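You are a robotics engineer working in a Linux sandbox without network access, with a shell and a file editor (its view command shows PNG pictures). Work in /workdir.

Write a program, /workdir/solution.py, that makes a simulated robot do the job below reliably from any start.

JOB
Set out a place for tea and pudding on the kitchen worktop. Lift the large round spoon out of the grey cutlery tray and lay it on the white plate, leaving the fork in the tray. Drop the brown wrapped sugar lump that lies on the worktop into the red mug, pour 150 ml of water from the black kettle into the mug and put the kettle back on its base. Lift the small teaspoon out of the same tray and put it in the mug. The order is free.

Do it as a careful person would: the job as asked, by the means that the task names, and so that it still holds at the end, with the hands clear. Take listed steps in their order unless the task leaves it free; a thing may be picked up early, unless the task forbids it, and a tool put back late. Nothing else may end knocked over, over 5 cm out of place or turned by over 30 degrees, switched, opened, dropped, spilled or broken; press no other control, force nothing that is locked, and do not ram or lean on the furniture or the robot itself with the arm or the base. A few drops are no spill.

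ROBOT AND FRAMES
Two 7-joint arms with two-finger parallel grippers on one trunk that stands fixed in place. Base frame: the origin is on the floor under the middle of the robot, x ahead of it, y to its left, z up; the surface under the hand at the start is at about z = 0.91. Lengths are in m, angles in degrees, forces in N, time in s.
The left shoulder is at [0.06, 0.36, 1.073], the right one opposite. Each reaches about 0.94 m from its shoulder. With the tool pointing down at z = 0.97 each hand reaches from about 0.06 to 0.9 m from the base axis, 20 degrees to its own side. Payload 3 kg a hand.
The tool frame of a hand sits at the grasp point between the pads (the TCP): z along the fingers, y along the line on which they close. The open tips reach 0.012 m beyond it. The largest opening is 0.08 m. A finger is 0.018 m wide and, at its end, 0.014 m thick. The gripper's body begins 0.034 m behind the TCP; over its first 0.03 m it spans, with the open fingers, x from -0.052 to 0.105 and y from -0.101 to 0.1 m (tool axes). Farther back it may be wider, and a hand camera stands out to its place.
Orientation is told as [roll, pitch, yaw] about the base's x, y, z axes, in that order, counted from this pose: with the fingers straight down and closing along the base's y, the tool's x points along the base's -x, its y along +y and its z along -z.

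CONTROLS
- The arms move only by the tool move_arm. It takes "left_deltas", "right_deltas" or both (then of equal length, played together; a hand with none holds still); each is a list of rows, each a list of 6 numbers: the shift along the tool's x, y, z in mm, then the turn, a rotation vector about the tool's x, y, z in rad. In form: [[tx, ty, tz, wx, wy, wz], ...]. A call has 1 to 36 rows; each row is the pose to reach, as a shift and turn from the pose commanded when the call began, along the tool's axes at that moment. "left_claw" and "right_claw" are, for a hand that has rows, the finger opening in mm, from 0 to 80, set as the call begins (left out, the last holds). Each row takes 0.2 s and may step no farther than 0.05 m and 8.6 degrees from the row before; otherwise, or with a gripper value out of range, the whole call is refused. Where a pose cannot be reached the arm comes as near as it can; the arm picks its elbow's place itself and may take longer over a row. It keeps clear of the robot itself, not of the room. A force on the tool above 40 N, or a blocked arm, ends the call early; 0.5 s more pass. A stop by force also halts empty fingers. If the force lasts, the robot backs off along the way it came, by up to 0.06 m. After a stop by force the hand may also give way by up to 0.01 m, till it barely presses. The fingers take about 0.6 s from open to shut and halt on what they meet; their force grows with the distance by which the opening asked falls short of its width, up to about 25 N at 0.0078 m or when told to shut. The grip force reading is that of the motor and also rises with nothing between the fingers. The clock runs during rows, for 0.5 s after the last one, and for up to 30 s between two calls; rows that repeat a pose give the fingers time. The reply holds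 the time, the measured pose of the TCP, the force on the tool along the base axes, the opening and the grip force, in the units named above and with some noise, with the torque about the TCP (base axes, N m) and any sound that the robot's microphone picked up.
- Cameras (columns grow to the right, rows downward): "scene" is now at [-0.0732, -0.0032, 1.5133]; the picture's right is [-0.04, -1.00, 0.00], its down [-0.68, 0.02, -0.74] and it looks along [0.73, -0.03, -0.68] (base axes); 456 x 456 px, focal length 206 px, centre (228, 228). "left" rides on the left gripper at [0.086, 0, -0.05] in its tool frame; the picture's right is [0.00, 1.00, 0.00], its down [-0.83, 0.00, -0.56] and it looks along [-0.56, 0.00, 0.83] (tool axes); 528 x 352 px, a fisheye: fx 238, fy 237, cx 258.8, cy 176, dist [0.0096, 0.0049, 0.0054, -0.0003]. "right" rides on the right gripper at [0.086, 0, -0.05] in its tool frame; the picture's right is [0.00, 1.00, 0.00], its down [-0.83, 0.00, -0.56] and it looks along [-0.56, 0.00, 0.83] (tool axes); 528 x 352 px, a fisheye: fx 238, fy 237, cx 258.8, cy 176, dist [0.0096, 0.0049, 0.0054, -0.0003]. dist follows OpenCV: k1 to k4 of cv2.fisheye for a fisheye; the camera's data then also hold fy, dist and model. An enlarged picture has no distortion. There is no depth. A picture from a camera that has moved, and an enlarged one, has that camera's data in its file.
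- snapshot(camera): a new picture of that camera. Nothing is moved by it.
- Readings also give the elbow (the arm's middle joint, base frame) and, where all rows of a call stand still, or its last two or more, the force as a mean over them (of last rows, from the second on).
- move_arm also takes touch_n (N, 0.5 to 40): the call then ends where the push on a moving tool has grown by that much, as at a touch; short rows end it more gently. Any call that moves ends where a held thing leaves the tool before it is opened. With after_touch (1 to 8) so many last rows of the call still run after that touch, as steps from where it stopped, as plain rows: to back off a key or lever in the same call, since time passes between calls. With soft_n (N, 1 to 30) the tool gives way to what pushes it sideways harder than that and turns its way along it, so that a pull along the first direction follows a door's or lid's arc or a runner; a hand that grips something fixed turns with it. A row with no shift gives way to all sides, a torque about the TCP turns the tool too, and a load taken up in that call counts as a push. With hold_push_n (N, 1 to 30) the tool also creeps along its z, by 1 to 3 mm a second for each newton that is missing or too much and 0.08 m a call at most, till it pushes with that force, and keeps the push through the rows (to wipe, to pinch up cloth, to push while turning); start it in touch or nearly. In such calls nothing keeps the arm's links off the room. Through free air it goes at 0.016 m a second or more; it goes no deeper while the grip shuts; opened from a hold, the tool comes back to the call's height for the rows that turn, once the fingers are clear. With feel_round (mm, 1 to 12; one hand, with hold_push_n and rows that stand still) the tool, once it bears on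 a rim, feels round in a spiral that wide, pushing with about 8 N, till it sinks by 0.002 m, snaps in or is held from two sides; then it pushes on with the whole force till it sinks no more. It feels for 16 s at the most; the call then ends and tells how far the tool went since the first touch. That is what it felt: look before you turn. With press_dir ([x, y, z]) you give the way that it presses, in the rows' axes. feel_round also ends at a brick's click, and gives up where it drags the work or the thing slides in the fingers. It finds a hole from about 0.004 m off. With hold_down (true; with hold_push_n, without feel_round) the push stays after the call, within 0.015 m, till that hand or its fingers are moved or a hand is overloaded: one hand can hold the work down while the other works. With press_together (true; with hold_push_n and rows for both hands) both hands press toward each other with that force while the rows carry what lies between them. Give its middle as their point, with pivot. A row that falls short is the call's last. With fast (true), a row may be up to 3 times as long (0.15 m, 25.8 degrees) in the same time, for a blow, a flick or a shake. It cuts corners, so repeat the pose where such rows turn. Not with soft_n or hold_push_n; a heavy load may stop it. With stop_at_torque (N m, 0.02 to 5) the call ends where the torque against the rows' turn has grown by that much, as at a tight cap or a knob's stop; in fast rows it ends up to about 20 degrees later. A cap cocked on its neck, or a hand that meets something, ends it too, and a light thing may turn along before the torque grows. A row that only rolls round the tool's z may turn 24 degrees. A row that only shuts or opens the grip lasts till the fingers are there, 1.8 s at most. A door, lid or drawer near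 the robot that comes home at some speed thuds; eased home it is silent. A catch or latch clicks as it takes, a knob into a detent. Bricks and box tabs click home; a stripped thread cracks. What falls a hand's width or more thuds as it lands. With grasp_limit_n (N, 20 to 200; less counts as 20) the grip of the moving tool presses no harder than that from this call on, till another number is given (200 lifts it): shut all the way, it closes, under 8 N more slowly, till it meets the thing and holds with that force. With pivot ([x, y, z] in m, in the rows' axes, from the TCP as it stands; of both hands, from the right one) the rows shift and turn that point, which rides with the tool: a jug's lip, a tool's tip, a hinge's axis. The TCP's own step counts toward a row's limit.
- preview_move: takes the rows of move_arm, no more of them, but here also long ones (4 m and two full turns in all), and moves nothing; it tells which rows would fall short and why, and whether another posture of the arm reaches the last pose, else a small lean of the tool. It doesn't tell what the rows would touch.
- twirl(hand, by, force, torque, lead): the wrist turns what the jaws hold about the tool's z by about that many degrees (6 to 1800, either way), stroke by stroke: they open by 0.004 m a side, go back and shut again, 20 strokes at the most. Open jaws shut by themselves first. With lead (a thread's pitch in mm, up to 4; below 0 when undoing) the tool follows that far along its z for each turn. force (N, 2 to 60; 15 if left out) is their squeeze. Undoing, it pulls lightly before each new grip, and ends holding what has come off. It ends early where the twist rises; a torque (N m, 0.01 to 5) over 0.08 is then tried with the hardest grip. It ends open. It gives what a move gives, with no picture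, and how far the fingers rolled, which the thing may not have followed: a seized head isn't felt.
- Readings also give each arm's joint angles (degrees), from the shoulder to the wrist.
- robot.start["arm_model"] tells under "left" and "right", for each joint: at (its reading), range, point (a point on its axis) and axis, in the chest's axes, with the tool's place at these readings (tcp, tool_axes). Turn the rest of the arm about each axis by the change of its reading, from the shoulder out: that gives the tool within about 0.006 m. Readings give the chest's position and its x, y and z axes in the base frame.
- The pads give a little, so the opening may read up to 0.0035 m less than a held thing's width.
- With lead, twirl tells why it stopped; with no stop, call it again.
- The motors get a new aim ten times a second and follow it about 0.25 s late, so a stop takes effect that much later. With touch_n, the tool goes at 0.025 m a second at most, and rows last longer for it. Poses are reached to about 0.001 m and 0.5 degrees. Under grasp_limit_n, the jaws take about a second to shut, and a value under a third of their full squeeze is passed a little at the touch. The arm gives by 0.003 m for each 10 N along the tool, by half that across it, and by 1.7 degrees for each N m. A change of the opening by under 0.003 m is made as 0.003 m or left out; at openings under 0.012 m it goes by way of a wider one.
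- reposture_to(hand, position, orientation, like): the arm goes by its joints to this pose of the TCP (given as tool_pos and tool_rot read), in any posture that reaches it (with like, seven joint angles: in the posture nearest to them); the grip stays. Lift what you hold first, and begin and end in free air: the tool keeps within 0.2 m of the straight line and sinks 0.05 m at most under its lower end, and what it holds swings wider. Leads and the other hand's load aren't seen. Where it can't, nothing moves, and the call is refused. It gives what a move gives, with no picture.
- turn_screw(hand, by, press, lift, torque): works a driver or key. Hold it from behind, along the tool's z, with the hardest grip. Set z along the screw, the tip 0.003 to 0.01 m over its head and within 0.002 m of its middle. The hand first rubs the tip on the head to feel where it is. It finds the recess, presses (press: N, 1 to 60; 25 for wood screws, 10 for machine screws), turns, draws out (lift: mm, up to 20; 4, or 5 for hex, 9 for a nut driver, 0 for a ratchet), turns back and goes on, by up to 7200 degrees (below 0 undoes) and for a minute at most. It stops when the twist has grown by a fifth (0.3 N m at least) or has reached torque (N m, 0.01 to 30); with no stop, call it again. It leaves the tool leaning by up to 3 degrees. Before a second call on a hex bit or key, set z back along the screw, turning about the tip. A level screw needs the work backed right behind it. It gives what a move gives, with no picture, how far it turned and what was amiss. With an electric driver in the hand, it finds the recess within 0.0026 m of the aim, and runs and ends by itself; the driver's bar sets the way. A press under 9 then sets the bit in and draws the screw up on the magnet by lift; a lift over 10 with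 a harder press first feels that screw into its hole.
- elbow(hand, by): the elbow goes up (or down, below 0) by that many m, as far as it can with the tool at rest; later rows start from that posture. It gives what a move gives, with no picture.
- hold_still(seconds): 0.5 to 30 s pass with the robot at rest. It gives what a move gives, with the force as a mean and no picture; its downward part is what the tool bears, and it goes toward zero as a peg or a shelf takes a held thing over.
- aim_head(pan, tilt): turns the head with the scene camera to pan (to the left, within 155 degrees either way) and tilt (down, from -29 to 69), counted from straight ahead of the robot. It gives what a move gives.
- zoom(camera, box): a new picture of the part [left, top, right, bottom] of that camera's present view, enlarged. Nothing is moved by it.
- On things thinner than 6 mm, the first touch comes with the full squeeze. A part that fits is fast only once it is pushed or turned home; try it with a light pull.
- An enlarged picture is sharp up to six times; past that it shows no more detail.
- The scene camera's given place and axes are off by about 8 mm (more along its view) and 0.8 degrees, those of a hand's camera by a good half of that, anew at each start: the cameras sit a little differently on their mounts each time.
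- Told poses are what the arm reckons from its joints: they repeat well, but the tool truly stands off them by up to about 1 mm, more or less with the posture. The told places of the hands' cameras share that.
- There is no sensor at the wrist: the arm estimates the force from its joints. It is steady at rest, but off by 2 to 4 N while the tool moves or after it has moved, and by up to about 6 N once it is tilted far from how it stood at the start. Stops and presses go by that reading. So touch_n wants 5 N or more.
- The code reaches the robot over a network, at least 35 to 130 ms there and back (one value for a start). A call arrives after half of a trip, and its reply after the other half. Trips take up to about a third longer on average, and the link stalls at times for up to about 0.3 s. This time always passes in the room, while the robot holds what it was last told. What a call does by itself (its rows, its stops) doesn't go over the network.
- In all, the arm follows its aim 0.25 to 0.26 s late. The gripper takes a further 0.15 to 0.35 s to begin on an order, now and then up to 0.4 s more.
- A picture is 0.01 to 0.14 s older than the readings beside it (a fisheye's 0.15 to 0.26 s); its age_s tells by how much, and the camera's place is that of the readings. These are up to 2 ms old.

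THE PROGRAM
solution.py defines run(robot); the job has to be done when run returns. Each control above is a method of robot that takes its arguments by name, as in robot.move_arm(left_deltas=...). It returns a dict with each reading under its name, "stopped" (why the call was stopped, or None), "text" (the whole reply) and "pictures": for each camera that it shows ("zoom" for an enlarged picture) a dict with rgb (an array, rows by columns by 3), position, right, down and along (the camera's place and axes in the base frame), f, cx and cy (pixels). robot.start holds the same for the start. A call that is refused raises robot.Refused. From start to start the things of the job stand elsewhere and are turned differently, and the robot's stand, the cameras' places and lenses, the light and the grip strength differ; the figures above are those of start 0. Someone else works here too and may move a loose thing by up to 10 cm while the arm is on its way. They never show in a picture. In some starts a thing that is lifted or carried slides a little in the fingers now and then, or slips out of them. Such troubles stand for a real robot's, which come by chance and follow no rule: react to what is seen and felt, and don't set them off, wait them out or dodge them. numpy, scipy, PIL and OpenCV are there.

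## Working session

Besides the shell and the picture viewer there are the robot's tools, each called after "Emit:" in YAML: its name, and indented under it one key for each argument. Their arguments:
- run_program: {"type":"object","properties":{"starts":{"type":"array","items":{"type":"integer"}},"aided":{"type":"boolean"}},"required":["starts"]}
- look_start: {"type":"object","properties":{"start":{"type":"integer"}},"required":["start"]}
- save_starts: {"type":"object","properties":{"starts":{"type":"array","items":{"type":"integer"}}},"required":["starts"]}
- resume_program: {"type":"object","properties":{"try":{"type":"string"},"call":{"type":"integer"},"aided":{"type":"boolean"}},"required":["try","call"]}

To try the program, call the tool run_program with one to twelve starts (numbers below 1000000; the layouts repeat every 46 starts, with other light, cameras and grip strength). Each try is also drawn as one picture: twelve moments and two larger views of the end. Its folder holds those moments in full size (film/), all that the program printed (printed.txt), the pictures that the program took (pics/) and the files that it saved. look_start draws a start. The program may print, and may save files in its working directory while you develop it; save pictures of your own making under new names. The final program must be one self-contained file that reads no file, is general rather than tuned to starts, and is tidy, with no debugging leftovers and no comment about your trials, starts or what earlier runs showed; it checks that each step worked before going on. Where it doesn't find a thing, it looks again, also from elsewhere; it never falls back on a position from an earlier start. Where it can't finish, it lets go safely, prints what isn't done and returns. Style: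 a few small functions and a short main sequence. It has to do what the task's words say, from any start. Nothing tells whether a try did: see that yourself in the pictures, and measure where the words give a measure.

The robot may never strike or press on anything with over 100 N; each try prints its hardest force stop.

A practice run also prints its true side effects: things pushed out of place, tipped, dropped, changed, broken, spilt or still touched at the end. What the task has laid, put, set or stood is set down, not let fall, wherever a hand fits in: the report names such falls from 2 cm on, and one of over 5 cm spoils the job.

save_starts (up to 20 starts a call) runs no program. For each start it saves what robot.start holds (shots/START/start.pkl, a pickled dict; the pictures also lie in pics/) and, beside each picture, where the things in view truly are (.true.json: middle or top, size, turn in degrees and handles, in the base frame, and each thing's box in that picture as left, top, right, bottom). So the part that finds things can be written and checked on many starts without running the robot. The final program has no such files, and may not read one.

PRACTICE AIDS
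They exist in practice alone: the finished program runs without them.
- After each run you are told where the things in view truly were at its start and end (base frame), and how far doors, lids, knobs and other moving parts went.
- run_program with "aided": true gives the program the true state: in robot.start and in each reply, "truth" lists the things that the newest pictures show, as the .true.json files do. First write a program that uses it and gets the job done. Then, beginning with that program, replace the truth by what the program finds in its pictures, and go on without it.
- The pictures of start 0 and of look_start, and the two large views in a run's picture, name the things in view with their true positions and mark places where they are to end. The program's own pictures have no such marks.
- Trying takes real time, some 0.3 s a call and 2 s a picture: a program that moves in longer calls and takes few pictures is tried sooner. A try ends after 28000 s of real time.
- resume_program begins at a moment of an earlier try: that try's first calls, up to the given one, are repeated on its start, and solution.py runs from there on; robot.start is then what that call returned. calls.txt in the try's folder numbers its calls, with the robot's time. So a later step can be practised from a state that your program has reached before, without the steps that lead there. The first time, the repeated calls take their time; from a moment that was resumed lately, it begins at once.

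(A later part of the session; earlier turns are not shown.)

```bash
cd /workdir; cat mine/dry13.txt | cut -c1-420; for s in 45 42; do echo "=== $s"; grep -vE "FORESEE|stays|\] (in hand|tilt|water|near base)" runs/056_start$s/log.txt | cut -c1-230; done
```

```text
goal [-0.515  0.038  0.91 ] off 0.012 45 mug:r1.03++ pour:l1.40 turn:l1.30 turn:l1.40 turn:l1.55 lift:l1.44 sugar:l1.00++ teaspoon:l1.22 mug:r1.12++ {'release': (0.003, 0.024)} {('take', 'mug', 14): 0.013, ('bring', 'mug', 14): 0.013} | yaw 4 legs 92 3851 worst 0.022 278s route 3 max 0.3
goal [-0.371  0.049  0.91 ] off 0.007 31 mug:r1.25+ pour:r1.06++ turn:r1.12++ turn:r1.57 lift:r1.18++ carry_on:r1.24 teaspoon:r1.05++ carry_teaspoon_on:r1.14+ mug:r1.14++   | yaw 2 legs 115 4422 worst 0.024 331s route 6 max 0.6
goal [-0.439  0.226  0.91 ] off 0.0 12 pour:r1.29 turn:r0.97++ turn:r1.57 lift:r1.22 carry_on:r1.23 sugar:r0.97++   | yaw 6 legs 96 3413 worst 0.021 80s route 3 max 0.9
goal [-0.33   0.155  0.91 ] off 0.0 33 pour:r1.54 turn:r1.21 cut:stroke turn:r1.56 lift:r1.53   | yaw -7 legs 79 2896 worst 0.026 38s route 1 max 0.2
goal [-0.451  0.049  0.91 ] off 0.006 42 pour:r1.40 turn:r1.06++ turn:r1.45 lift:r1.40 teaspoon:r1.24   | yaw -8 legs 99 3620 worst 0.020 54s route 3 max 1.0
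goal [-0.406  0.04   0.91 ] off 0.022 36 mug:r1.29+ pour:r1.50 turn:r1.18++ turn:r1.56 lift:r1.51 sugar:r1.20 mug:r0.94++ carry_mug_on:r1.18+   | yaw 5 legs 79 2988 worst 0.016 80s route 1 max 0.1
goal [-0.405  0.258  0.91 ] off 0.0 41 pour:r1.53 turn:r1.26 turn:r1.57 lift:r1.53   | yaw 7 legs 106 4090 worst 0.028 42s route 3 max 0.4
goal [-0.413  0.171  0.91 ] off 0.0 43 pour:r1.53 turn:r1.28 cut:stroke turn:r1.57 lift:r1.52   | yaw 3 legs 107 4121 worst 0.029 42s route 3 max 0.5
goal [-0.388  0.218  0.91 ] off 0.0 44 pour:r1.54 turn:r1.24+ cut:stroke turn:r1.57 lift:r1.53 sugar:r1.19++   | yaw -3 legs 110 4201 worst 0.026 65s route 4 max 1.3
goal [-0.439  0.287  0.91 ] off 0.0 27 pour:r1.47 turn:r1.05++ turn:r1.57 lift:r1.49   | yaw -2 legs 66 2580 worst 0.032 56s route 1 max 0.2
goal [-0.444  0.083  0.91 ] off 0.003 35 pour:r1.54 turn:r1.33 turn:r1.58 lift:r1.52   | yaw -1 legs 107 4328 worst 0.028 43s route 4 max 0.6
goal [-0.414  0.276  0.91 ] off 0.0 37 pour:r1.50 turn:r1.28 turn:r1.56 lift:r1.50   | yaw 2 legs 106 4365 worst 0.028 48s route 4 max 0.4
goal [-0.394  0.221  0.91 ] off 0.004 38 pour:r1.55 turn:r1.27++ cut:stroke turn:r1.58 lift:r1.52 teaspoon:r1.18++   | yaw 7 legs 75 2720 worst 0.025 84s route 1 max 0.2
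goal [-0.357  0.231  0.91 ] off 0.003 39 pour:r1.50 turn:r1.22 turn:r1.58 lift:r1.53   | yaw -8 legs 102 3771 worst 0.032 56s route 4 max 1.1
goal [-0.402  0.254  0.91 ] off 0.004 40 pour:r1.45 turn:r1.10++ turn:r1.57 lift:r1.46 teaspoon:r1.12++ carry_teaspoon_on:r1.25   | yaw 6 legs 100 3765 worst 0.027 150s route 3 max 0.3
=== 45
[12 13 15] ready
[15 14 42] survey [0.91, 0.7, 0.65, 0.77] plate [0.3 8.3 0. ] tray [-7.9 -3.   0. ] sugar [ -0.4 -17.4   0. ] mug [2.7 8.2 1. ] kettle [4.6 4.1 0. ]
[20 30 53] sees mug True [0.68] err [ 2.  -5.2  1. ] rot [0.  0.  0.6]
[20 30 97] choose handle the mug left [0.88, -0.02, 0.82, 0.78, 0.87, -0.02] [122.14, 53.01, 0.48, -65.31, 0.0, 0.01, -0.02] 44s
[33 75 124] touch False short by [-0.2  0.9 -0.2] z 0.994
[34 77 125] grip left 0.0072
[34 77 131] choose carry the mug on left [1.08, 1.21] [-72.76, 0.01, 0.04, -0.04] 6s
[35 77 134] DEVIATES move_arm left from [ 25.9  77.6   1.5  25.5  15.8  25.4 -21.4] want [  3.4  39.5  27.9  96.3  31.5  -4.9 -51.4] got [ 25.9  77.3   1.2  25.4  15.8  26.  -20.9] gap 0.022
[35 77 134] TEXT move_arm left hand out of reach, approached as far as the arm can: row 2 (row 2: the arm is stretched; short by 0.006 m and 0.0 degrees)
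[38 81 140] DEVIATES move_arm left from [ 25.9  77.2   1.2  25.4  15.8  26.1 -20.9] want [ 25.1  92.9  -1.8   6.   15.2  38.6 -16.9] got [ 23.   62.8   7.1  52.   16.4  13.8 -26.7] gap 0.031
[41 98 156] touch True short by [ 24.8 -26.4   3. ] z 0.995
[47 107 167] sees mug True [0.76] err [ 0.3 -1.2  0. ] rot [0.  0.  0.4]
[47 107 167] rim 0.619 2.0 298
[47 107 167] PRINT the mug has not come along
[55 120 180] survey [0.91, 0.7, 0.39, 0.81] plate [0.3 8.3 0. ] tray [-7.9 -3.   0. ] sugar [ -0.4 -17.4   0. ] mug [ 0.3 -1.2  0. ] kettle [4.6 4.1 0. ]
[60 129 190] sees mug True [0.76] err [ 0.5 -1.5  0. ] rot [0.  0.  0.6]
[60 129 202] choose handle the mug left [1.43, 1.36] [101.71, 20.74, 0.48, 35.14, 0.01, 0.0, -0.03] 12s
[70 149 216] touch False short by [-0.1  0.4 -0.7] z 0.993
[71 150 217] grip left 0.0062
[71 150 219] choose carry the mug on left [1.58] [-50.93, 0.0, -0.0, 0.01] 2s
[76 157 225] touch True short by [ 0.2 -0.4  3.3] z 0.995
[82 166 234] sees mug True [0.75] err [ 1.3 -1.6  0. ] rot [0.  0.  0.2]
[82 166 234] rim 0.852 2.0 178
[91 180 266] kettle 0.68 err [-1.1 -2.   0. ] rot [ 0.   0.  -0.7] z 0.926 base [0.916, 0.442, 0.921] true [916.2 442.4 926. ]
[91 180 289] choose pour left [1.42, -0.19] [211.64, 26.11, 240.0, -0.86, -0.13, -0.1, 0.06] 23s
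[91 180 366] choose turn the kettle left [-0.06, -0.3, -0.05, -0.3, -0.05, -0.29, 1.31, -0.27] [-39.88, 90.42, 59.34, -0.97] 6s
[98 223 389] grip left 0.0228
[111 258 436] kettle 0.67 err [-0.4  0.4  0. ] rot [0.  0.  0.2] z 0.926 base [0.916, 0.442, 0.921] true [915.4 443.2 926. ]
[111 258 440] choose turn the kettle left [1.38, -0.24] [-35.96, 34.55, 49.33, 2.91, 0.69] 4s
[118 284 456] grip left 0.0243
[119 284 460] DEVIATES move_arm left from [  -7.2   76.3   79.3   26.3 -125.6   74.5  -61.1] want [ -48.5   71.3   87.    82.2 -116.5   53.1  -71.1] got [ -47.4   63.9   79.2   81.5 -109.8   47.2  -68. ] gap 0.089
[131 307 483] kettle 0.64 err [0.  1.7 0. ] rot [0.  0.  0.2] z 0.926 base [0.916, 0.442, 0.921] true [917.9 442.3 925.9]
[138 323 495] survey [0.91, 0.7, 0.24, 0.84] plate [0.3 8.3 0. ] tray [-7.9 -3.   0. ] sugar [ -0.4 -17.4   0. ] mug [ 1.3 -1.6  0. ] kettle [0.  1.7 0. ]
[138 323 504] choose lift the kettle left [1.43, -0.23] [25.86, 240.0, -1.0, -0.15, -0.04, 0.06] 8s
[144 343 516] grip left 0.0
[147 346 520] seized 0.53 err [-1.9  1.4  2. ] rot [0.  0.  0.5]
[150 351 528] weight 1.2 -11.5
[150 351 530] choose carry the kettle on left [1.56] [229.6, -1.0, -0.1, 0.01, 0.03] 3s
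[242 511 1179] stands [-1.5  0.3 -0.1] [ 0.8 -0.5  0.3]
[254 530 1207] kettle 0.66 err [ 0.  -1.1  0. ] rot [0.  0.  1.5] z 0.926 base [0.916, 0.442, 0.921] true [913.3 443.8 926. ]
[254 530 1207] === DONE pour_water real 1192s
[260 544 1219] survey [0.91, 0.7, 0.24, 0.85] plate [0.3 8.3 0. ] tray [-7.9 -3.   0. ] sugar [ -0.4 -17.4   0. ] mug [ 1.3 -1.6  0. ] kettle [ 0.  -1.1  0. ]
[265 554 1228] sees sugar True [0.79] err [-0.9 -0.   0. ] rot [  0.    0.  178.2]
[265 554 1264] PRINT no arm can handle the sugar
[270 578 1279] sees mug True [0.75] err [ 1.2 -1.4  0. ] rot [0. 0. 0.]
[270 578 1279] brown 0.018
[276 587 1287] survey [0.91, 0.7, 0.25, 0.84] plate [0.3 8.3 0. ] tray [-7.9 -3.   0. ] sugar [-0.9 -0.   0. ] mug [ 1.2 -1.4  0. ] kettle [ 0.  -1.1  0. ]
[282 598 1295] sees sugar True [0.81] err [-0.9  1.7  0. ] rot [ 0.   0.  -0.3]
[282 598 1333] PRINT no arm can handle the sugar
[287 625 1351] sees mug True [0.76] err [ 1.  -1.4  0. ] rot [ 0.   0.  -0.6]
[287 625 1351] brown 0.019
[293 633 1358] survey [0.91, 0.7, 0.23, 0.85] plate [0.3 8.3 0. ] tray [-7.9 -3.   0. ] sugar [-0.9  1.7  0. ] mug [ 1.  -1.4  0. ] kettle [ 0.  -1.1  0. ]
[298 642 1365] sees sugar True [0.79] err [-0.5  0.9  0. ] rot [0.  0.  5.8]
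[298 642 1405] PRINT no arm can handle the sugar
[303 669 1424] sees mug True [0.72] err [ 1.3 -1.3  0. ] rot [ 0.   0.  -0.8]
[303 669 1424] brown 0.017
[309 678 1431] survey [0.91, 0.7, 0.2, 0.85] plate [0.3 8.3 0. ] tray [-7.9 -3.   0. ] sugar [-0.5  0.9  0. ] mug [ 1.3 -1.3  0. ] kettle [ 0.  -1.1  0. ]
[315 688 1439] sees sugar True [0.82] err [-0.6  1.6  0. ] rot [0.  0.  1.1]
[315 688 1458] PRINT no arm can handle the sugar
[320 712 1475] sees mug True [0.75] err [ 1.3 -1.5  0. ] rot [ 0.   0.  -0.4]
[320 712 1475] brown 0.02
[326 721 1481] survey [0.91, 0.71, 0.26, 0.85] plate [0.3 8.3 0. ] tray [-7.9 -3.   0. ] sugar [-0.6  1.6  0. ] mug [ 1.3 -1.5  0. ] kettle [ 0.  -1.1  0. ]
[331 730 1488] sees sugar True [0.8] err [0.7 0.9 0. ] rot [  -0.    -0.  -176.2]
[331 730 1509] PRINT no arm can handle the sugar
[336 758 1523] sees mug True [0.76] err [ 1.3 -1.4  0. ] rot [ 0.   0.  -0.4]
[336 758 1523] brown 0.019
[342 766 1529] survey [0.91, 0.7, 0.24, 0.85] plate [0.3 8.3 0. ] tray [-7.9 -3.   0. ] sugar [0.7 0.9 0. ] mug [ 1.3 -1.4  0. ] kettle [ 0.  -1.1  0. ]
[348 777 1536] sees sugar True [0.82] err [-0.2  0.4  0. ] rot [ 0.  0. -2.]
[348 777 1558] PRINT no arm can handle the sugar
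[353 803 1571] sees mug True [0.73] err [ 1.  -1.4  0. ] rot [0.  0.  0.6]
[353 803 1571] brown 0.015
[360 812 1579] survey [0.91, 0.7, 0.28, 0.84] plate [0.3 8.3 0. ] tray [-7.9 -3.   0. ] sugar [-0.2  0.4  0. ] mug [ 1.  -1.4  0. ] kettle [ 0.  -1.1  0. ]
[363 818 1584] DEVIATES reposture_to left from [ 10.9   7.9  17.5  78.4 -27.4  90.7 -67.8] want [  20.6   31.8   41.7   49.8  -56.8   77.9 -110.7] got [  41.3   27.     3.3   51.8  -33.9   70.6 -116. ] gap 0.153
[366 824 1586] sees sugar True [0.81] err [-0.5  1.7  0. ] rot [0.  0.  0.3]
[366 824 1605] PRINT no arm can handle the sugar
[371 849 1617] sees mug True [0.75] err [ 0.9 -1.7  0. ] rot [0.  0.  0.5]
[371 849 1617] brown 0.013
[377 857 1623] survey [0.91, 0.7, 0.28, 0.85] plate [0.3 8.3 0. ] tray [-7.9 -3.   0. ] sugar [-0.5  1.7  0. ] mug [ 0.9 -1.7  0. ] kettle [ 0.  -1.1  0. ]
[383 867 1629] sees sugar True [0.82] err [-0.5  1.9  0. ] rot [  -0.    -0.  -179.6]
[383 867 1647] PRINT no arm can handle the sugar
[388 891 1663] sees mug True [0.74] err [ 1.3 -1.6  0. ] rot [0. 0. 0.]
[388 891 1663] brown 0.014
[388 891 1663] === FAILED drop_sugar real 456s
[388 891 1663] PRINT not done: drop sugar
[394 900 1670] survey [0.91, 0.7, 0.24, 0.85] plate [0.3 8.3 0. ] tray [-7.9 -3.   0. ] sugar [-0.5  1.9  0. ] mug [ 1.3 -1.6  0. ] kettle [ 0.  -1.1  0. ]
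[398 906 1677] sees teaspoon True [0.79, 0.73, 0.7, 0.66] err [ 0.3  0.3 -1.3] rot [0. 0. 1.]
[398 906 1677] sees tray True [0.67] err [ 0.6 -0.8  0. ] rot [0.  0.  0.2]
[398 906 1702] choose handle the teaspoon left [-0.04, -0.14, 1.09, -0.14, -0.04, -0.13] [-0.03, 0.01, 1.85, 133.04, 79.49, 0.1, -0.11, 0.02] 25s
[410 950 1733] touch True short by [ 0.4 -0.2  9.3] z 0.928
[411 952 1735] grip left 0.0087
[411 952 1735] choose carry the teaspoon on left [1.45] [147.34, 70.95, 0.07, -0.06, 0.05] 1s
[416 963 1749] DEVIATES move_arm left from [ 30.8  63.1 -42.1  25.5  41.3  85.  -18.9] want [ 14.6  83.8 -40.5   6.   47.   75.8  -8.5] got [ 39.3  52.6 -36.   54.   42.7  51.8 -27.9] gap 0.096
[418 971 1757] touch False short by [0.  0.2 0. ] z 1.019
[419 971 1759] MOVED teaspoon [0.817, 0.073, 0.985] [0.83, 0.072, 0.974] 147.0 160.0 tool at 0.047
[424 981 1766] sees mug True [0.7] err [ 1.3 -1.1  0. ] rot [0.  0.  0.3]
[424 981 1766] rim 0.0 2.0 230
[424 981 1766] === DONE stand_teaspoon real 104s
[431 992 1774] survey [0.91, 0.7, 0.23, 0.8] plate [0.3 8.3 0. ] tray [ 0.6 -0.8  0. ] sugar [-0.5  1.9  0. ] mug [ 1.3 -1.1  0. ] kettle [ 0.  -1.1  0. ]
[435 1000 1780] sees mug True [0.71] err [ 1.3 -1.6  0. ] rot [0.  0.  0.6]
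[435 1000 1780] rim 0.0 2.0 230
[435 1000 1798] choose handle the mug left [1.04, 1.04, 1.01, 1.04, 1.06, 1.02] [127.04, 44.71, 0.61, 142.68, 0.01, 0.03, 0.03] 18s
[445 1033 1817] touch False short by [-0.1 -0.5  0.2] z 0.994
[446 1035 1819] grip left 0.0063
[446 1035 1820] choose carry the mug on left [1.42] [132.59, 0.01, 0.0, -0.01] 0s
[450 1041 1827] touch False short by [-0.1 -0.7  2.4] z 0.995
[457 1052 1837] sees mug True [0.71] err [ 0.7 -1.   0. ] rot [0.  0.  0.5]
[457 1052 1837] rim 0.004 2.0 234
[457 1052 1837] === DONE return_mug real 71s
[463 1061 1844] survey [0.91, 0.7, 0.65, 0.71] plate [0.3 8.3 0. ] tray [ 0.6 -0.8  0. ] sugar [-0.5  1.9  0. ] mug [ 0.7 -1.   0. ] kettle [ 0.  -1.1  0. ]
[468 1068 1851] sees spoon True [0.81, 0.73, 0.66, 0.61, 0.69] err [ 0.1 -0.6 -1. ] rot [0.  0.  0.1]
[468 1068 1851] sees tray True [0.57] err [ 0.8 -0.3  0. ] rot [0.  0.  0.3]
[468 1068 1854] choose handle the spoon left [1.31, -0.1] [0.01, 0.0, -5.32, -0.68, -59.5, 0.01, 0.01] 3s
[478 1090 1871] touch True short by [0.4 0.8 9. ] z 0.928
[479 1092 1872] grip left 0.0087
[479 1092 1873] choose carry the spoon on left [1.56] [-57.16, 0.0, 0.0] 1s
[486 1107 1886] touch True short by [0.  0.3 9.3] z 0.945
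[491 1113 1891] sees plate True [0.89] err [-0.5 -2.   0. ] rot [  0.    0.  163.2]
[491 1113 1891] on plate 0.82 0.016
[491 1113 1891] === DONE lay_spoon real 54s
=== 42
[13 13 12] ready
[16 14 35] survey [0.9, 0.76, 0.6, 0.78] plate [-7.1  3.6 -0. ] tray [  1.5 -12.9  -0. ] sugar [-11.5  10.6  -0. ] mug [-3.7  3.8 -0. ] kettle [11.5 12.5  0. ]
[21 28 46] sees mug True [0.73] err [1.6 0.3 0. ] rot [0.  0.  0.4]
[21 28 63] choose handle the mug right [-0.04, 1.35] [191.58, 15.05, -0.48, 9.94, 0.0, 0.01, 0.07] 17s
[32 52 84] touch False short by [-0.2  0.4 -0.1] z 0.994
[33 53 85] grip right 0.0055
[33 53 87] choose carry the mug on right [1.44] [142.24, 0.0, 0.02, -0.03] 2s
[38 61 95] touch True short by [-0.1 -0.1  3.4] z 0.996
[43 68 104] sees mug True [0.7] err [-0.1  1.3  0. ] rot [0.  0.  0.3]
[43 68 104] rim 0.718 2.0 32
[53 82 124] kettle 0.66 err [-2.6 -1.9  0. ] rot [ 0.  0. -1.] z 0.926 base [0.71, -0.185, 0.921] true [ 710.2 -185.3  925.9]
[53 82 152] choose pour right [-0.07, 1.42] [132.62, -7.22, 104.85, -0.75, 0.04, -0.04, 0.02] 28s
[53 82 225] choose turn the kettle right [-0.06, 1.1, -0.05, 1.02, -0.04, 1.04] [-96.36, 38.81, 60.82, 10.23, -0.0] 73s
[58 122 251] grip right 0.0251
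[69 143 292] kettle 0.64 err [0.2 0.7 0. ] rot [ 0.   0.  -1.2] z 0.926 base [0.71, -0.185, 0.921] true [ 706.6 -183.2  926. ]
[69 143 300] choose turn the kettle right [1.55, 1.57] [-54.8, 71.66, 5.15, 2.06, 0.49] 8s
[73 160 312] grip right 0.023
[84 176 358] kettle 0.66 err [0.6 2.2 0. ] rot [0. 0. 0.] z 0.926 base [0.71, -0.185, 0.921] true [ 709.6 -183.   926. ]
[89 189 369] survey [0.9, 0.76, 0.61, 0.82] plate [-7.1  3.6 -0. ] tray [  1.5 -12.9  -0. ] sugar [-11.5  10.6  -0. ] mug [-0.1  1.3  0. ] kettle [0.6 2.2 0. ]
[89 189 384] choose lift the kettle right [-0.1, 1.41] [-7.62, 101.04, -0.8, -0.07, 0.0, 0.04] 15s
[95 207 395] grip right 0.0
[98 209 399] seized 0.51 err [1.8 1.3 1.2] rot [0.  0.  0.4]
[101 214 407] weight 0.5 -11.4
[101 214 411] choose carry the kettle on right [1.35] [106.75, -0.99, -0.04, 0.1, 0.06] 4s
[209 395 1127] stands [-1.4 -2.4 -0.4] [-0.2 -1.   0.2]
[220 411 1156] kettle 0.66 err [0.9 2.5 0. ] rot [0.  0.  0.2] z 0.926 base [0.71, -0.185, 0.921] true [ 706.1 -182.4  926. ]
[220 411 1156] === DONE pour_water real 1143s
[226 424 1169] survey [0.9, 0.76, 0.61, 0.82] plate [-7.1  3.6 -0. ] tray [  1.5 -12.9  -0. ] sugar [-11.5  10.6  -0. ] mug [-0.1  1.3  0. ] kettle [0.9 2.5 0. ]
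[233 436 1178] sees sugar True [0.73] err [-0.5  1.2  0. ] rot [  -0.   -0. -179.]
[233 436 1183] choose handle the sugar right [-0.05, 1.45] [2.51, -0.7, -0.0, -4.03, -5.2, -0.02, -0.0, 0.02] 4s
[243 454 1198] touch False short by [0.3 0.  0.3] z 0.923
[244 454 1199] STOP move_arm stopped in row 1 (right hand): the force on the tool passed its limit at 40 N (the readings are from after the stop); the commanded pose is now the me
[244 454 1199] DEVIATES move_arm right from [ -5.   12.1   1.1 126.6  -0.8  41.8 -26.1] want [ -5.   12.1   1.1 126.6  -0.9  41.8 -26.1] got [ -5.   11.9   1.1 126.8  -0.9  41.6 -26. ] gap 0.025
[244 455 1199] grip right 0.0311
[244 455 1199] choose carry the sugar on right [1.53] [12.28, -12.93, -0.02, 0.01, 0.01] 1s
[253 470 1215] sees mug True [0.72] err [0.9 0.5 0. ] rot [0. 0. 1.]
[253 470 1215] brown 0.014
[258 475 1222] survey [0.9, 0.76, 0.62, 0.82] plate [-7.1  3.6 -0. ] tray [  1.5 -12.9  -0. ] sugar [-1.1 -3.  -0. ] mug [0.9 0.5 0. ] kettle [0.9 2.5 0. ]
[263 483 1229] sees sugar True [0.79] err [ 0.2 -0.   0. ] rot [0.  0.  3.3]
[263 483 1232] choose handle the sugar right [-0.06, 1.46] [-179.62, -2.47, -0.0, 161.68, 9.88, 0.01, -0.0, 0.02] 3s
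[272 500 1246] touch False short by [ 0.2 -0.1  0.3] z 0.923
[273 500 1247] STOP move_arm stopped in row 1 (right hand): the force on the tool passed its limit at 40 N (the readings are from after the stop); the commanded pose is now the me
[273 500 1247] DEVIATES move_arm right from [ 32.1  16.  -36.5 124.7  11.5  45.3 -38.4] want [ 32.1  15.9 -36.5 124.8  11.5  45.3 -38.4] got [ 32.1  16.  -36.5 124.7  11.5  45.3 -38.3] gap 0.024
[273 501 1247] grip right 0.0364
[273 501 1247] choose carry the sugar on right [1.53] [22.13, -13.11, -0.06, 0.03, 0.03] 0s
[282 515 1264] sees mug True [0.74] err [1.  0.5 0. ] rot [0.  0.  0.8]
[282 515 1264] brown 0.015
[287 521 1271] survey [0.9, 0.76, 0.57, 0.82] plate [-7.1  3.6 -0. ] tray [  1.5 -12.9  -0. ] sugar [ 5.8 -2.1 -0. ] mug [1.  0.5 0. ] kettle [0.9 2.5 0. ]
[293 529 1278] sees sugar True [0.81] err [ 0.4 -0.5  0. ] rot [0.  0.  3.7]
[293 529 1284] choose handle the sugar right [-0.06, 1.48] [179.99, 2.84, -0.0, 21.2, -9.89, -0.05, 0.02, 0.01] 5s
[302 545 1296] touch False short by [-0.1  0.   0.6] z 0.923
[303 547 1297] grip right 0.0213
[303 547 1299] choose carry the sugar on right [1.53] [21.26, -13.01, -0.02, 0.01, 0.03] 2s
[308 555 1307] MOVED wrapped sugar lump [0.37, -0.304, 1.013] [0.373, -0.315, 0.95] -158.0 -130.0 tool at 0.071
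[309 556 1309] MOVED wrapped sugar lump [0.373, -0.315, 0.95] [0.375, -0.317, 0.954] -130.0 -129.0 tool at 0.165
[312 561 1314] sees mug True [0.77] err [ 0.8 -0.2  0. ] rot [0.  0.  1.1]
[312 561 1314] brown 0.313
[312 561 1314] === DONE drop_sugar real 158s
[318 568 1323] survey [0.9, 0.76, 0.36, 0.8] plate [-7.1  3.6 -0. ] tray [  1.5 -12.9  -0. ] sugar NONE mug [ 0.8 -0.2  0. ] kettle [0.9 2.5 0. ]
[323 576 1332] sees teaspoon True [0.91, 0.84, 0.77, 0.73] err [-1.7 -2.2 -2. ] rot [0.  0.  0.8]
[323 576 1332] sees tray True [0.61] err [-0.7 -2.8  0. ] rot [ 0.   0.  -0.1]
[323 576 1338] choose handle the teaspoon right [-0.05, 1.3] [-0.04, 0.0, 9.68, -13.7, 74.34, 0.01, -0.02, 0.03] 6s
[337 603 1360] touch True short by [-2.3 -0.  15.3] z 0.934
[338 605 1361] grip right 0.0
[338 605 1361] PRINT the fingers missed the teaspoon
[343 613 1370] sees mug True [0.73] err [1.7 0.3 0. ] rot [0.  0.  1.1]
[343 613 1370] rim 0.599 1.955 60
[348 618 1378] survey [0.9, 0.76, 0.36, 0.78] plate [-7.1  3.6 -0. ] tray [-0.7 -2.8  0. ] sugar NONE mug [1.7 0.3 0. ] kettle [0.9 2.5 0. ]
[353 626 1388] sees teaspoon True [0.92, 0.86, 0.79, 0.73] err [-1.9 -3.  -1.3] rot [0.  0.  0.6]
[353 626 1388] sees tray True [0.71] err [-0.4 -3.   0. ] rot [  -0.    -0.  -179.8]
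[353 626 1401] choose handle the teaspoon right [-0.04, 1.3] [-0.04, 0.0, 9.35, -22.8, 77.94, 0.02, 0.03, 0.04] 13s
[370 657 1429] touch True short by [-2.   0.  12.8] z 0.932
[371 658 1431] grip right 0.0087
[371 658 1431] choose carry the teaspoon on right [1.52] [-14.8, 84.99, 0.01, 0.04, 0.0] 1s
[375 667 1449] MOVED wrapped sugar lump [0.375, -0.317, 0.954] [0.374, -0.316, 0.923] -129.0 -145.0 tool at 0.123
[376 672 1452] MOVED wrapped sugar lump [0.374, -0.316, 0.923] [0.365, -0.313, 0.922] -145.0 -148.0 tool at 0.119
[377 675 1453] touch True short by [0.2 1.  7.1] z 1.039
[378 675 1456] MOVED teaspoon [0.382, -0.306, 0.994] [0.385, -0.301, 0.993] -9.0 -109.0 tool at 0.048
[379 677 1461] MOVED teaspoon [0.385, -0.301, 0.993] [0.393, -0.288, 0.989] -109.0 -122.0 tool at 0.129
[386 689 1472] sees mug True [0.74] err [1.4 0.5 0. ] rot [0.  0.  1.3]
[386 689 1472] rim 0.045 1.953 202
[386 689 1472] === DONE stand_teaspoon real 159s
[391 694 1480] survey [0.9, 0.76, 0.35, 0.71] plate [-7.1  3.6 -0. ] tray [-0.4 -1.   0. ] sugar NONE mug [1.4 0.5 0. ] kettle [0.9 2.5 0. ]
[394 698 1484] sees mug True [0.7] err [0.4 1.  0. ] rot [0.  0.  1.2]
[394 698 1484] rim 0.079 1.978 204
[394 698 1504] choose handle the mug right [0.58, 0.94, 0.59, 1.05, 0.51, 0.9] [297.94, -1.41, -0.52, 92.51, 0.03, -0.01, 0.01] 20s
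[404 734 1527] touch False short by [-0.1 -0.2  0.4] z 0.994
[405 736 1530] grip right 0.0053
[405 736 1530] choose carry the mug on right [1.23] [81.76, 0.01, 0.03, -0.02] 1s
[410 744 1540] touch True short by [-0.2 -0.4  3.4] z 0.997
[416 752 1551] sees mug True [0.7] err [1.5 1.3 0. ] rot [ 0.   0.  -0.8]
[416 752 1551] rim 0.068 2.0 208
[416 752 1551] === DONE return_mug real 78s
[422 759 1558] survey [0.9, 0.76, 0.19, 0.72] plate [-7.1  3.6 -0. ] tray [-0.4 -1.   0. ] sugar NONE mug [1.5 1.3 0. ] kettle [0.9 2.5 0. ]
[427 766 1567] sees spoon True [0.95, 0.87, 0.85, 0.75, 0.64] err [-1.4 -1.6 -0.5] rot [0.  0.  0.6]
[427 766 1567] sees tray True [0.66] err [-0.  -2.2  0. ] rot [  -0.    -0.  -179.6]
[427 766 1571] choose handle the spoon left [1.35, 1.34] [0.02, -0.0, -1.64, -0.58, -92.72, -0.0, 0.02] 4s
[437 789 1587] touch True short by [-0.4 -0.1  8.3] z 0.927
[438 791 1589] grip left 0.0088
[438 791 1589] choose carry the spoon on left [1.57] [-91.26, 0.0, 0.01] 1s
[439 791 1591] STOP move_arm stopped in row 4 (left hand): the held thing left the tool; the commanded pose is now the measured one
[439 791 1591] DEVIATES move_arm left from [ 26.3   4.5   9.  136.3   0.3  40.6  35.6] want [ 40.3  27.9  16.1  94.6 -12.2  63.4 -30.4] got [ 26.1   0.    9.2 134.7   1.1  46.5  30.5] gap 0.062
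[439 793 1591] PRINT stopped in row 4 (left hand): the held thing left the tool; the commanded pose is now the measured one
[449 808 1604] sees plate True [0.9] err [-0.8 -0.3  0. ] rot [  0.    0.  104.5]
[449 808 1604] on plate 0.298 0.048
[455 816 1611] survey [0.25, 0.21, 0.23, 0.3, 0.9, 0.76, 0.15, 0.71] plate [-0.8 -0.3  0. ] tray [-0.  -2.2  0. ] sugar NONE mug [1.5 1.3 0. ] kettle [0.9 2.5 0. ]
[461 825 1619] sees spoon True [0.95, 0.86, 0.86, 0.75, 0.66] err [ 0.2 -0.8 -1.1] rot [0. 0. 0.]
[461 825 1619] sees tray True [0.61] err [ 1.6 -2.3  0. ] rot [  -0.    -0.  -178.9]
[461 825 1623] choose handle the spoon left [1.35, 1.31] [0.02, 0.0, -2.44, -0.47, -94.05, -0.0, 0.01] 4s
[471 847 1641] touch True short by [ 0.8 -0.2  8.9] z 0.928
[472 848 1642] grip left 0.0088
[472 848 1642] choose carry the spoon on left [1.56] [-92.43, 0.0, -0.0] 1s
[478 862 1655] touch True short by [0.2 0.  8.7] z 0.944
[488 878 1667] sees plate True [0.9] err [-0.8 -0.   0. ] rot [  -0.    -0.  -174.8]
[488 878 1667] on plate 0.891 0.014
[488 878 1667] === DONE lay_spoon real 116s
```

```bash
cd /workdir && grep -B1 -A3 "STOP move_arm stopped in row 1 .*force" runs/0[3-5]*/log.txt | grep -vE "DEVIATES|FORESEE" | cut -c1-200 | head -60; echo; grep -B6 "missed" runs/056_start{31,263}/log.txt | cut -c1-200
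```

```text
runs/039_start31/log.txt-[374 712 5497] MOVED wrapped sugar lump [0.543, -0.412, 0.916] [0.544, -0.416, 0.916] 16.0 16.0 tool at 0.008
runs/039_start31/log.txt:[374 712 5497] STOP move_arm stopped in row 1 (right hand): the force on the tool passed its limit at 40 N (the readings are from after the stop); the commanded pose is now th
runs/039_start31/log.txt-[374 713 5497] grip right 0.0536
runs/039_start31/log.txt-[374 713 5497] PRINT the fingers missed the sugar
--
runs/056_start42/log.txt-[243 454 1198] touch False short by [0.3 0.  0.3] z 0.923
runs/056_start42/log.txt:[244 454 1199] STOP move_arm stopped in row 1 (right hand): the force on the tool passed its limit at 40 N (the readings are from after the stop); the commanded pose is now th
runs/056_start42/log.txt-[244 455 1199] grip right 0.0311
runs/056_start42/log.txt-[244 455 1199] choose carry the sugar on right [1.53] [12.28, -12.93, -0.02, 0.01, 0.01] 1s
--
runs/056_start42/log.txt-[272 500 1246] touch False short by [ 0.2 -0.1  0.3] z 0.923
runs/056_start42/log.txt:[273 500 1247] STOP move_arm stopped in row 1 (right hand): the force on the tool passed its limit at 40 N (the readings are from after the stop); the commanded pose is now th
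runs/056_start42/log.txt-[273 501 1247] grip right 0.0364
runs/056_start42/log.txt-[273 501 1247] choose carry the sugar on right [1.53] [22.13, -13.11, -0.06, 0.03, 0.03] 0s

runs/056_start31/log.txt-[441 897 1722] sees tray False [0.18] 
runs/056_start31/log.txt-[441 897 1725] choose handle the spoon left [1.56, 1.48] [0.01, 0.0, 1.44, -0.82, -86.25, 0.0, -0.01] 4s
runs/056_start31/log.txt-[452 919 1748] stays spoon True 0.67 0.67
runs/056_start31/log.txt-[455 924 1754] stays spoon True 0.66 0.66
runs/056_start31/log.txt-[456 931 1759] touch False short by [-0.2 -0.3  0.5] z 0.945
runs/056_start31/log.txt-[457 933 1760] grip left 0.0
runs/056_start31/log.txt:[457 933 1760] PRINT the fingers missed the spoon
--
runs/056_start263/log.txt-[202 372 976] choose handle the sugar right [-0.05, 1.27] [-178.11, 2.95, -0.0, 25.7, 0.43, -0.01, 0.0, 0.02] 3s
runs/056_start263/log.txt-[207 381 984] stays sugar True 0.69 0.69
runs/056_start263/log.txt-[210 384 988] stays sugar True 0.69 0.69
runs/056_start263/log.txt-[211 384 993] MOVED wrapped sugar lump [0.428, -0.262, 0.916] [0.43, -0.327, 0.916] 179.0 -177.0 tool at 0.065
runs/056_start263/log.txt-[211 389 993] touch False short by [-0.  -0.  -0.3] z 0.922
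runs/056_start263/log.txt-[212 391 995] grip right 0.0
runs/056_start263/log.txt:[212 391 995] PRINT the fingers missed the sugar
```

View /workdir/runs/056_start42/film.png

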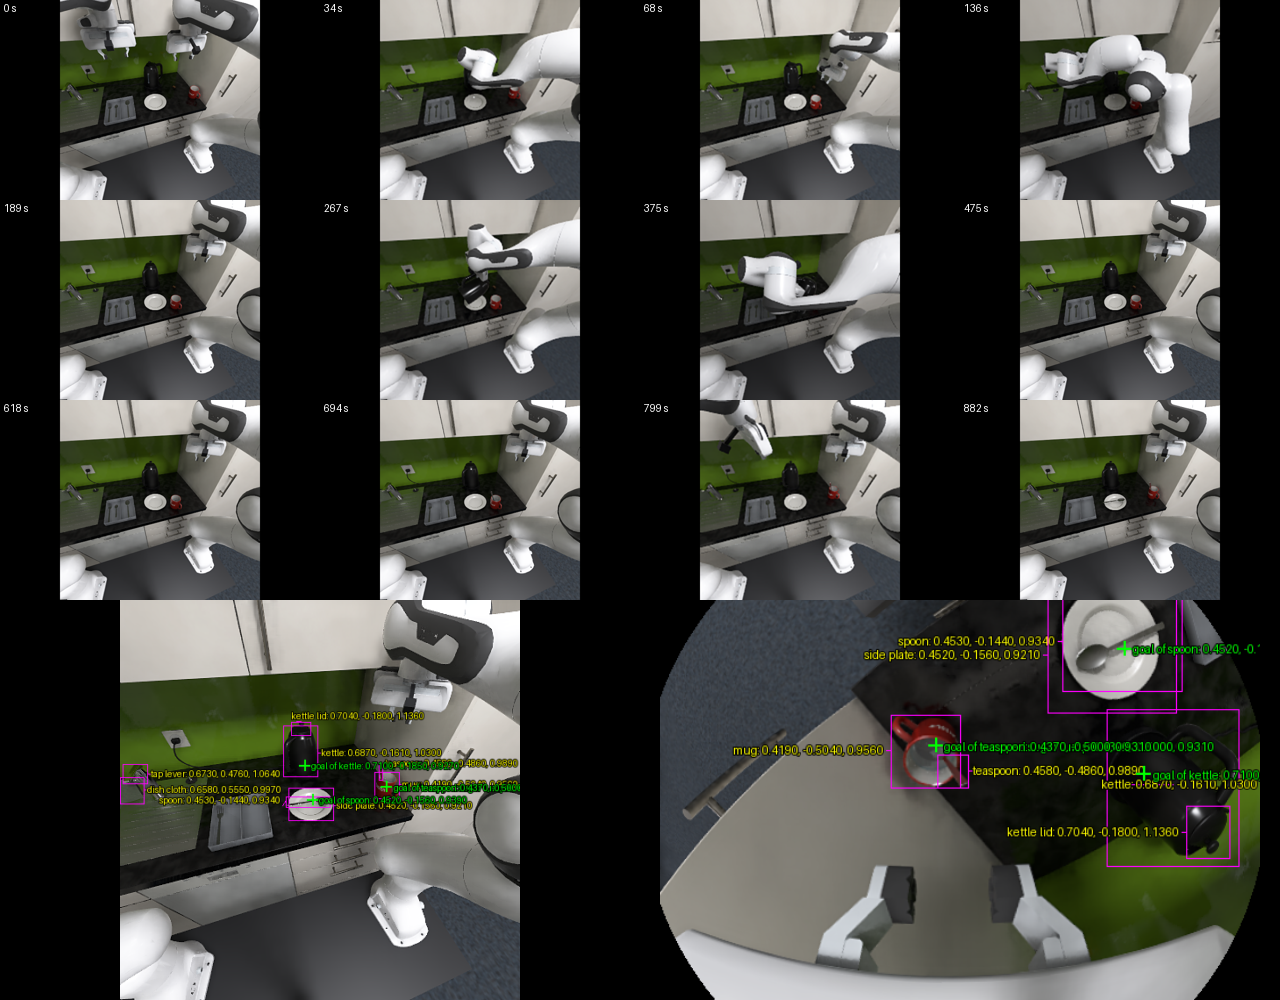

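```bash
cd /workdir && grep -vE "FORESEE" runs/056_start31/log.txt | sed -n '/DONE return_mug/,$p' | cut -c1-220; grep -vE "FORESEE" runs/056_start12/log.txt | grep -B8 -A22 "held thing left" | cut -c1-200 | head -60
```

```text
[389 802 1623] === DONE return_mug real 95s
[395 809 1632] survey [0.86, 0.64, 0.16, 0.64] plate [ 2.8 -5.6  0. ] tray [ 0.9 -1.   0. ] sugar NONE mug [ 0.5 -1.6  0. ] kettle [-3.1  1.8  0. ]
[402 822 1643] sees spoon True [0.93, 0.87, 0.85, 0.76, 0.6] err [ 0.3 -0.5 -0.4] rot [0.  0.  0.2]
[402 822 1643] sees tray True [0.67] err [ 1.  -0.5  0. ] rot [0.  0.  0.1]
[402 822 1647] choose handle the spoon left [1.34, 1.28] [0.01, -0.0, 0.48, -0.39, -103.99, 0.0, -0.07] 4s
[407 833 1655] stays spoon True 0.84 0.84
[410 837 1660] stays spoon True 0.81 0.81
[412 845 1666] touch True short by [-0.1 -0.1  8.1] z 0.927
[413 846 1667] grip left 0.0088
[413 846 1667] choose carry the spoon on left [1.57] [-99.49, 0.0, 0.01] 1s
[414 846 1676] STOP move_arm stopped in row 36 (left hand): the held thing left the tool; the commanded pose is now the measured one
[414 846 1676] DEVIATES move_arm left from [ 31.2   2.9  12.1 138.9  -1.   38.2  44.5] want [ 45.4  23.2  17.9 102.5 -10.9  58.9 -31.3] got [ 44.3  23.4  19.2 102.6 -11.6  58.9 -30.8] gap 0.064
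[414 855 1676] PRINT stopped in row 36 (left hand): the held thing left the tool; the commanded pose is now the measured one
[419 862 1682] sees plate True [0.9] err [-0.1  2.2  0. ] rot [  0.    0.  -35.2]
[419 862 1682] on plate 0.657 0.04
[426 872 1690] survey [0.61, 0.56, 0.54, 0.66, 0.85, 0.63, 0.26, 0.64] plate [-0.1  2.2  0. ] tray [ 1.  -0.5  0. ] sugar NONE mug [ 0.5 -1.6  0. ] kettle [-3.1  1.8  0. ]
[431 879 1697] sees spoon False [0.6, 0.56, 0.62, 0.58] 
[434 883 1703] sees spoon False [0.73, 0.69, 0.67, 0.66, 0.87, 0.6, 0.66, 0.67, 0.63] 
[438 891 1714] sees spoon False [0.6, 0.58, 0.55, 0.56] 
[441 897 1722] sees spoon True [0.62, 0.66, 0.75, 0.75, 0.58] err [ 1.6  1.6 24. ] rot [0.  0.  0.3]
[441 897 1722] sees tray False [0.18] 
[441 897 1725] choose handle the spoon left [1.56, 1.48] [0.01, 0.0, 1.44, -0.82, -86.25, 0.0, -0.01] 4s
[452 919 1748] stays spoon True 0.67 0.67
[455 924 1754] stays spoon True 0.66 0.66
[456 931 1759] touch False short by [-0.2 -0.3  0.5] z 0.945
[457 933 1760] grip left 0.0
[457 933 1760] PRINT the fingers missed the spoon
[462 941 1768] sees plate True [0.88] err [0.1 2.2 0. ] rot [  0.    0.  -35.2]
[462 941 1768] on plate 0.71 0.039
[468 950 1778] survey [0.61, 0.61, 0.57, 0.71, 0.5, 0.85, 0.63, 0.17, 0.64] plate [0.1 2.2 0. ] tray [ 1.  -0.5  0. ] sugar NONE mug [ 0.5 -1.6  0. ] kettle [-3.1  1.8  0. ]
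[473 958 1787] sees spoon True [0.68, 0.7, 0.75, 0.62, 0.54] err [-3.2  0.4 14. ] rot [ 0.   0.  -0.3]
[473 958 1787] sees tray False [0.28] 
[473 958 1791] choose handle the spoon left [1.55, 1.46] [0.01, -0.0, 0.07, -0.17, -90.38, -0.0, -0.01] 3s
[483 979 1807] stays spoon True 0.79 0.79
[486 983 1811] stays spoon True 0.63 0.63
[487 990 1815] touch False short by [-0.1  0.7 -0.1] z 0.934
[488 991 1817] grip left 0.0091
[488 991 1817] choose carry the spoon on left [1.59] [-91.24, 0.0, -0.0] 1s
[491 996 1824] stays plate True 0.48 0.48
[494 1001 1828] touch True short by [-0.8  0.2 13.1] z 0.941
[506 1023 1846] sees plate True [0.9] err [0.4 1.7 0. ] rot [  0.   0. 171.]
[506 1023 1847] on plate 0.837 0.008
[506 1023 1847] === DONE lay_spoon real 223s
[269 479 1288] sees sugar True [0.8] err [-0.1 -0.1  0. ] rot [  0.    0.  178.7]
[269 479 1327] choose handle the sugar right [1.02, 0.89, 1.08, 0.9, 1.13, 1.16] [-13.65, 18.7, -0.0, -34.4, 0.0, 0.02, -0.01, 0.02] 39s
[275 507 1345] stays sugar True 0.62 0.62
[278 510 1347] stays sugar True 0.6 0.6
[280 517 1351] touch True short by [0.7 0.4 1. ] z 0.926
[281 518 1352] grip right 0.0215
[281 518 1353] choose carry the sugar on right [1.35] [-94.75, 0.23, 0.03, -0.01, 0.02] 1s
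[282 518 1356] MOVED wrapped sugar lump [0.371, -0.448, 0.916] [0.391, -0.402, 0.916] 69.0 74.0 tool at 0.106
[282 518 1356] STOP move_arm stopped in row 7 (right hand): the held thing left the tool; the commanded pose is now the measured one
[282 518 1356] DEVIATES move_arm right from [-41.2 -26.6  36.6 166.5  -4.3  39.7 106.5] want [-12.2 -47.   28.9 153.8  21.8  70.8  95.7] got [-28.8 -36.5  29.9 157.2   6.4  58.9  97.5] gap 0.042
[282 521 1356] PRINT stopped in row 7 (right hand): the held thing left the tool; the commanded pose is now the measured one
[293 539 1374] sees mug True [0.76] err [1.7 1.6 0. ] rot [ 0.   0.  -0.3]
[293 539 1374] brown 0.026
[302 552 1391] survey [0.91, 0.76, 0.68, 0.81] plate [-4.  -3.1 -0. ] tray [-7.2 -8.6 -0. ] sugar [ 2.  14.1 -0. ] mug [1.7 1.6 0. ] kettle [1.6 0.2 0. ]
[308 562 1400] sees sugar True [0.79] err [1.2 0.9 0. ] rot [0.  0.  2.3]
[308 562 1409] choose handle the sugar right [1.1, 1.28] [-6.08, -23.16, 0.0, 25.44, -1.96, -0.01, 0.01, 0.06] 9s
[313 570 1416] stays sugar True 0.81 0.81
[316 572 1418] stays sugar True 0.81 0.81
[317 578 1422] touch False short by [ 0.4 -0.5 -0.1] z 0.925
[318 580 1424] grip right 0.0215
[318 580 1424] choose carry the sugar on right [1.43] [31.71, -4.17, 0.0, -0.01, 0.03] 0s
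[321 585 1431] stays mug True 0.68 0.68
[323 587 1436] MOVED wrapped sugar lump [0.369, -0.244, 1.012] [0.366, -0.234, 0.953] 31.0 15.0 tool at 0.068
[327 594 1442] sees mug True [0.72] err [1.4 0.6 0. ] rot [ 0.   0.  -0.1]
[327 594 1442] brown 0.325
[327 594 1442] === DONE drop_sugar real 174s
[332 599 1449] survey [0.91, 0.76, 0.38, 0.8] plate [-4.  -3.1 -0. ] tray [-7.2 -8.6 -0. ] sugar NONE mug [1.4 0.6 0. ] kettle [1.6 0.2 0. ]
[338 608 1458] sees teaspoon True [0.93, 0.85, 0.79, 0.78] err [-2.8 -0.1 -1.5] rot [0.  0.  0.4]
[338 608 1458] sees tray True [0.58] err [-1.5 -0.7  0. ] rot [  -0.   -0. -180.]
[338 608 1467] choose handle the teaspoon right [-0.08, 1.16, -0.08, 1.24] [-0.04, 0.0, 12.12, 62.16, 76.09, 0.0, -0.05, 0.04] 9s
[349 634 1489] stays teaspoon True 0.91 0.91
[352 638 1494] stays teaspoon True 0.75 0.75
[354 645 1500] touch True short by [-1.9 -0.4  8.6] z 0.928
```

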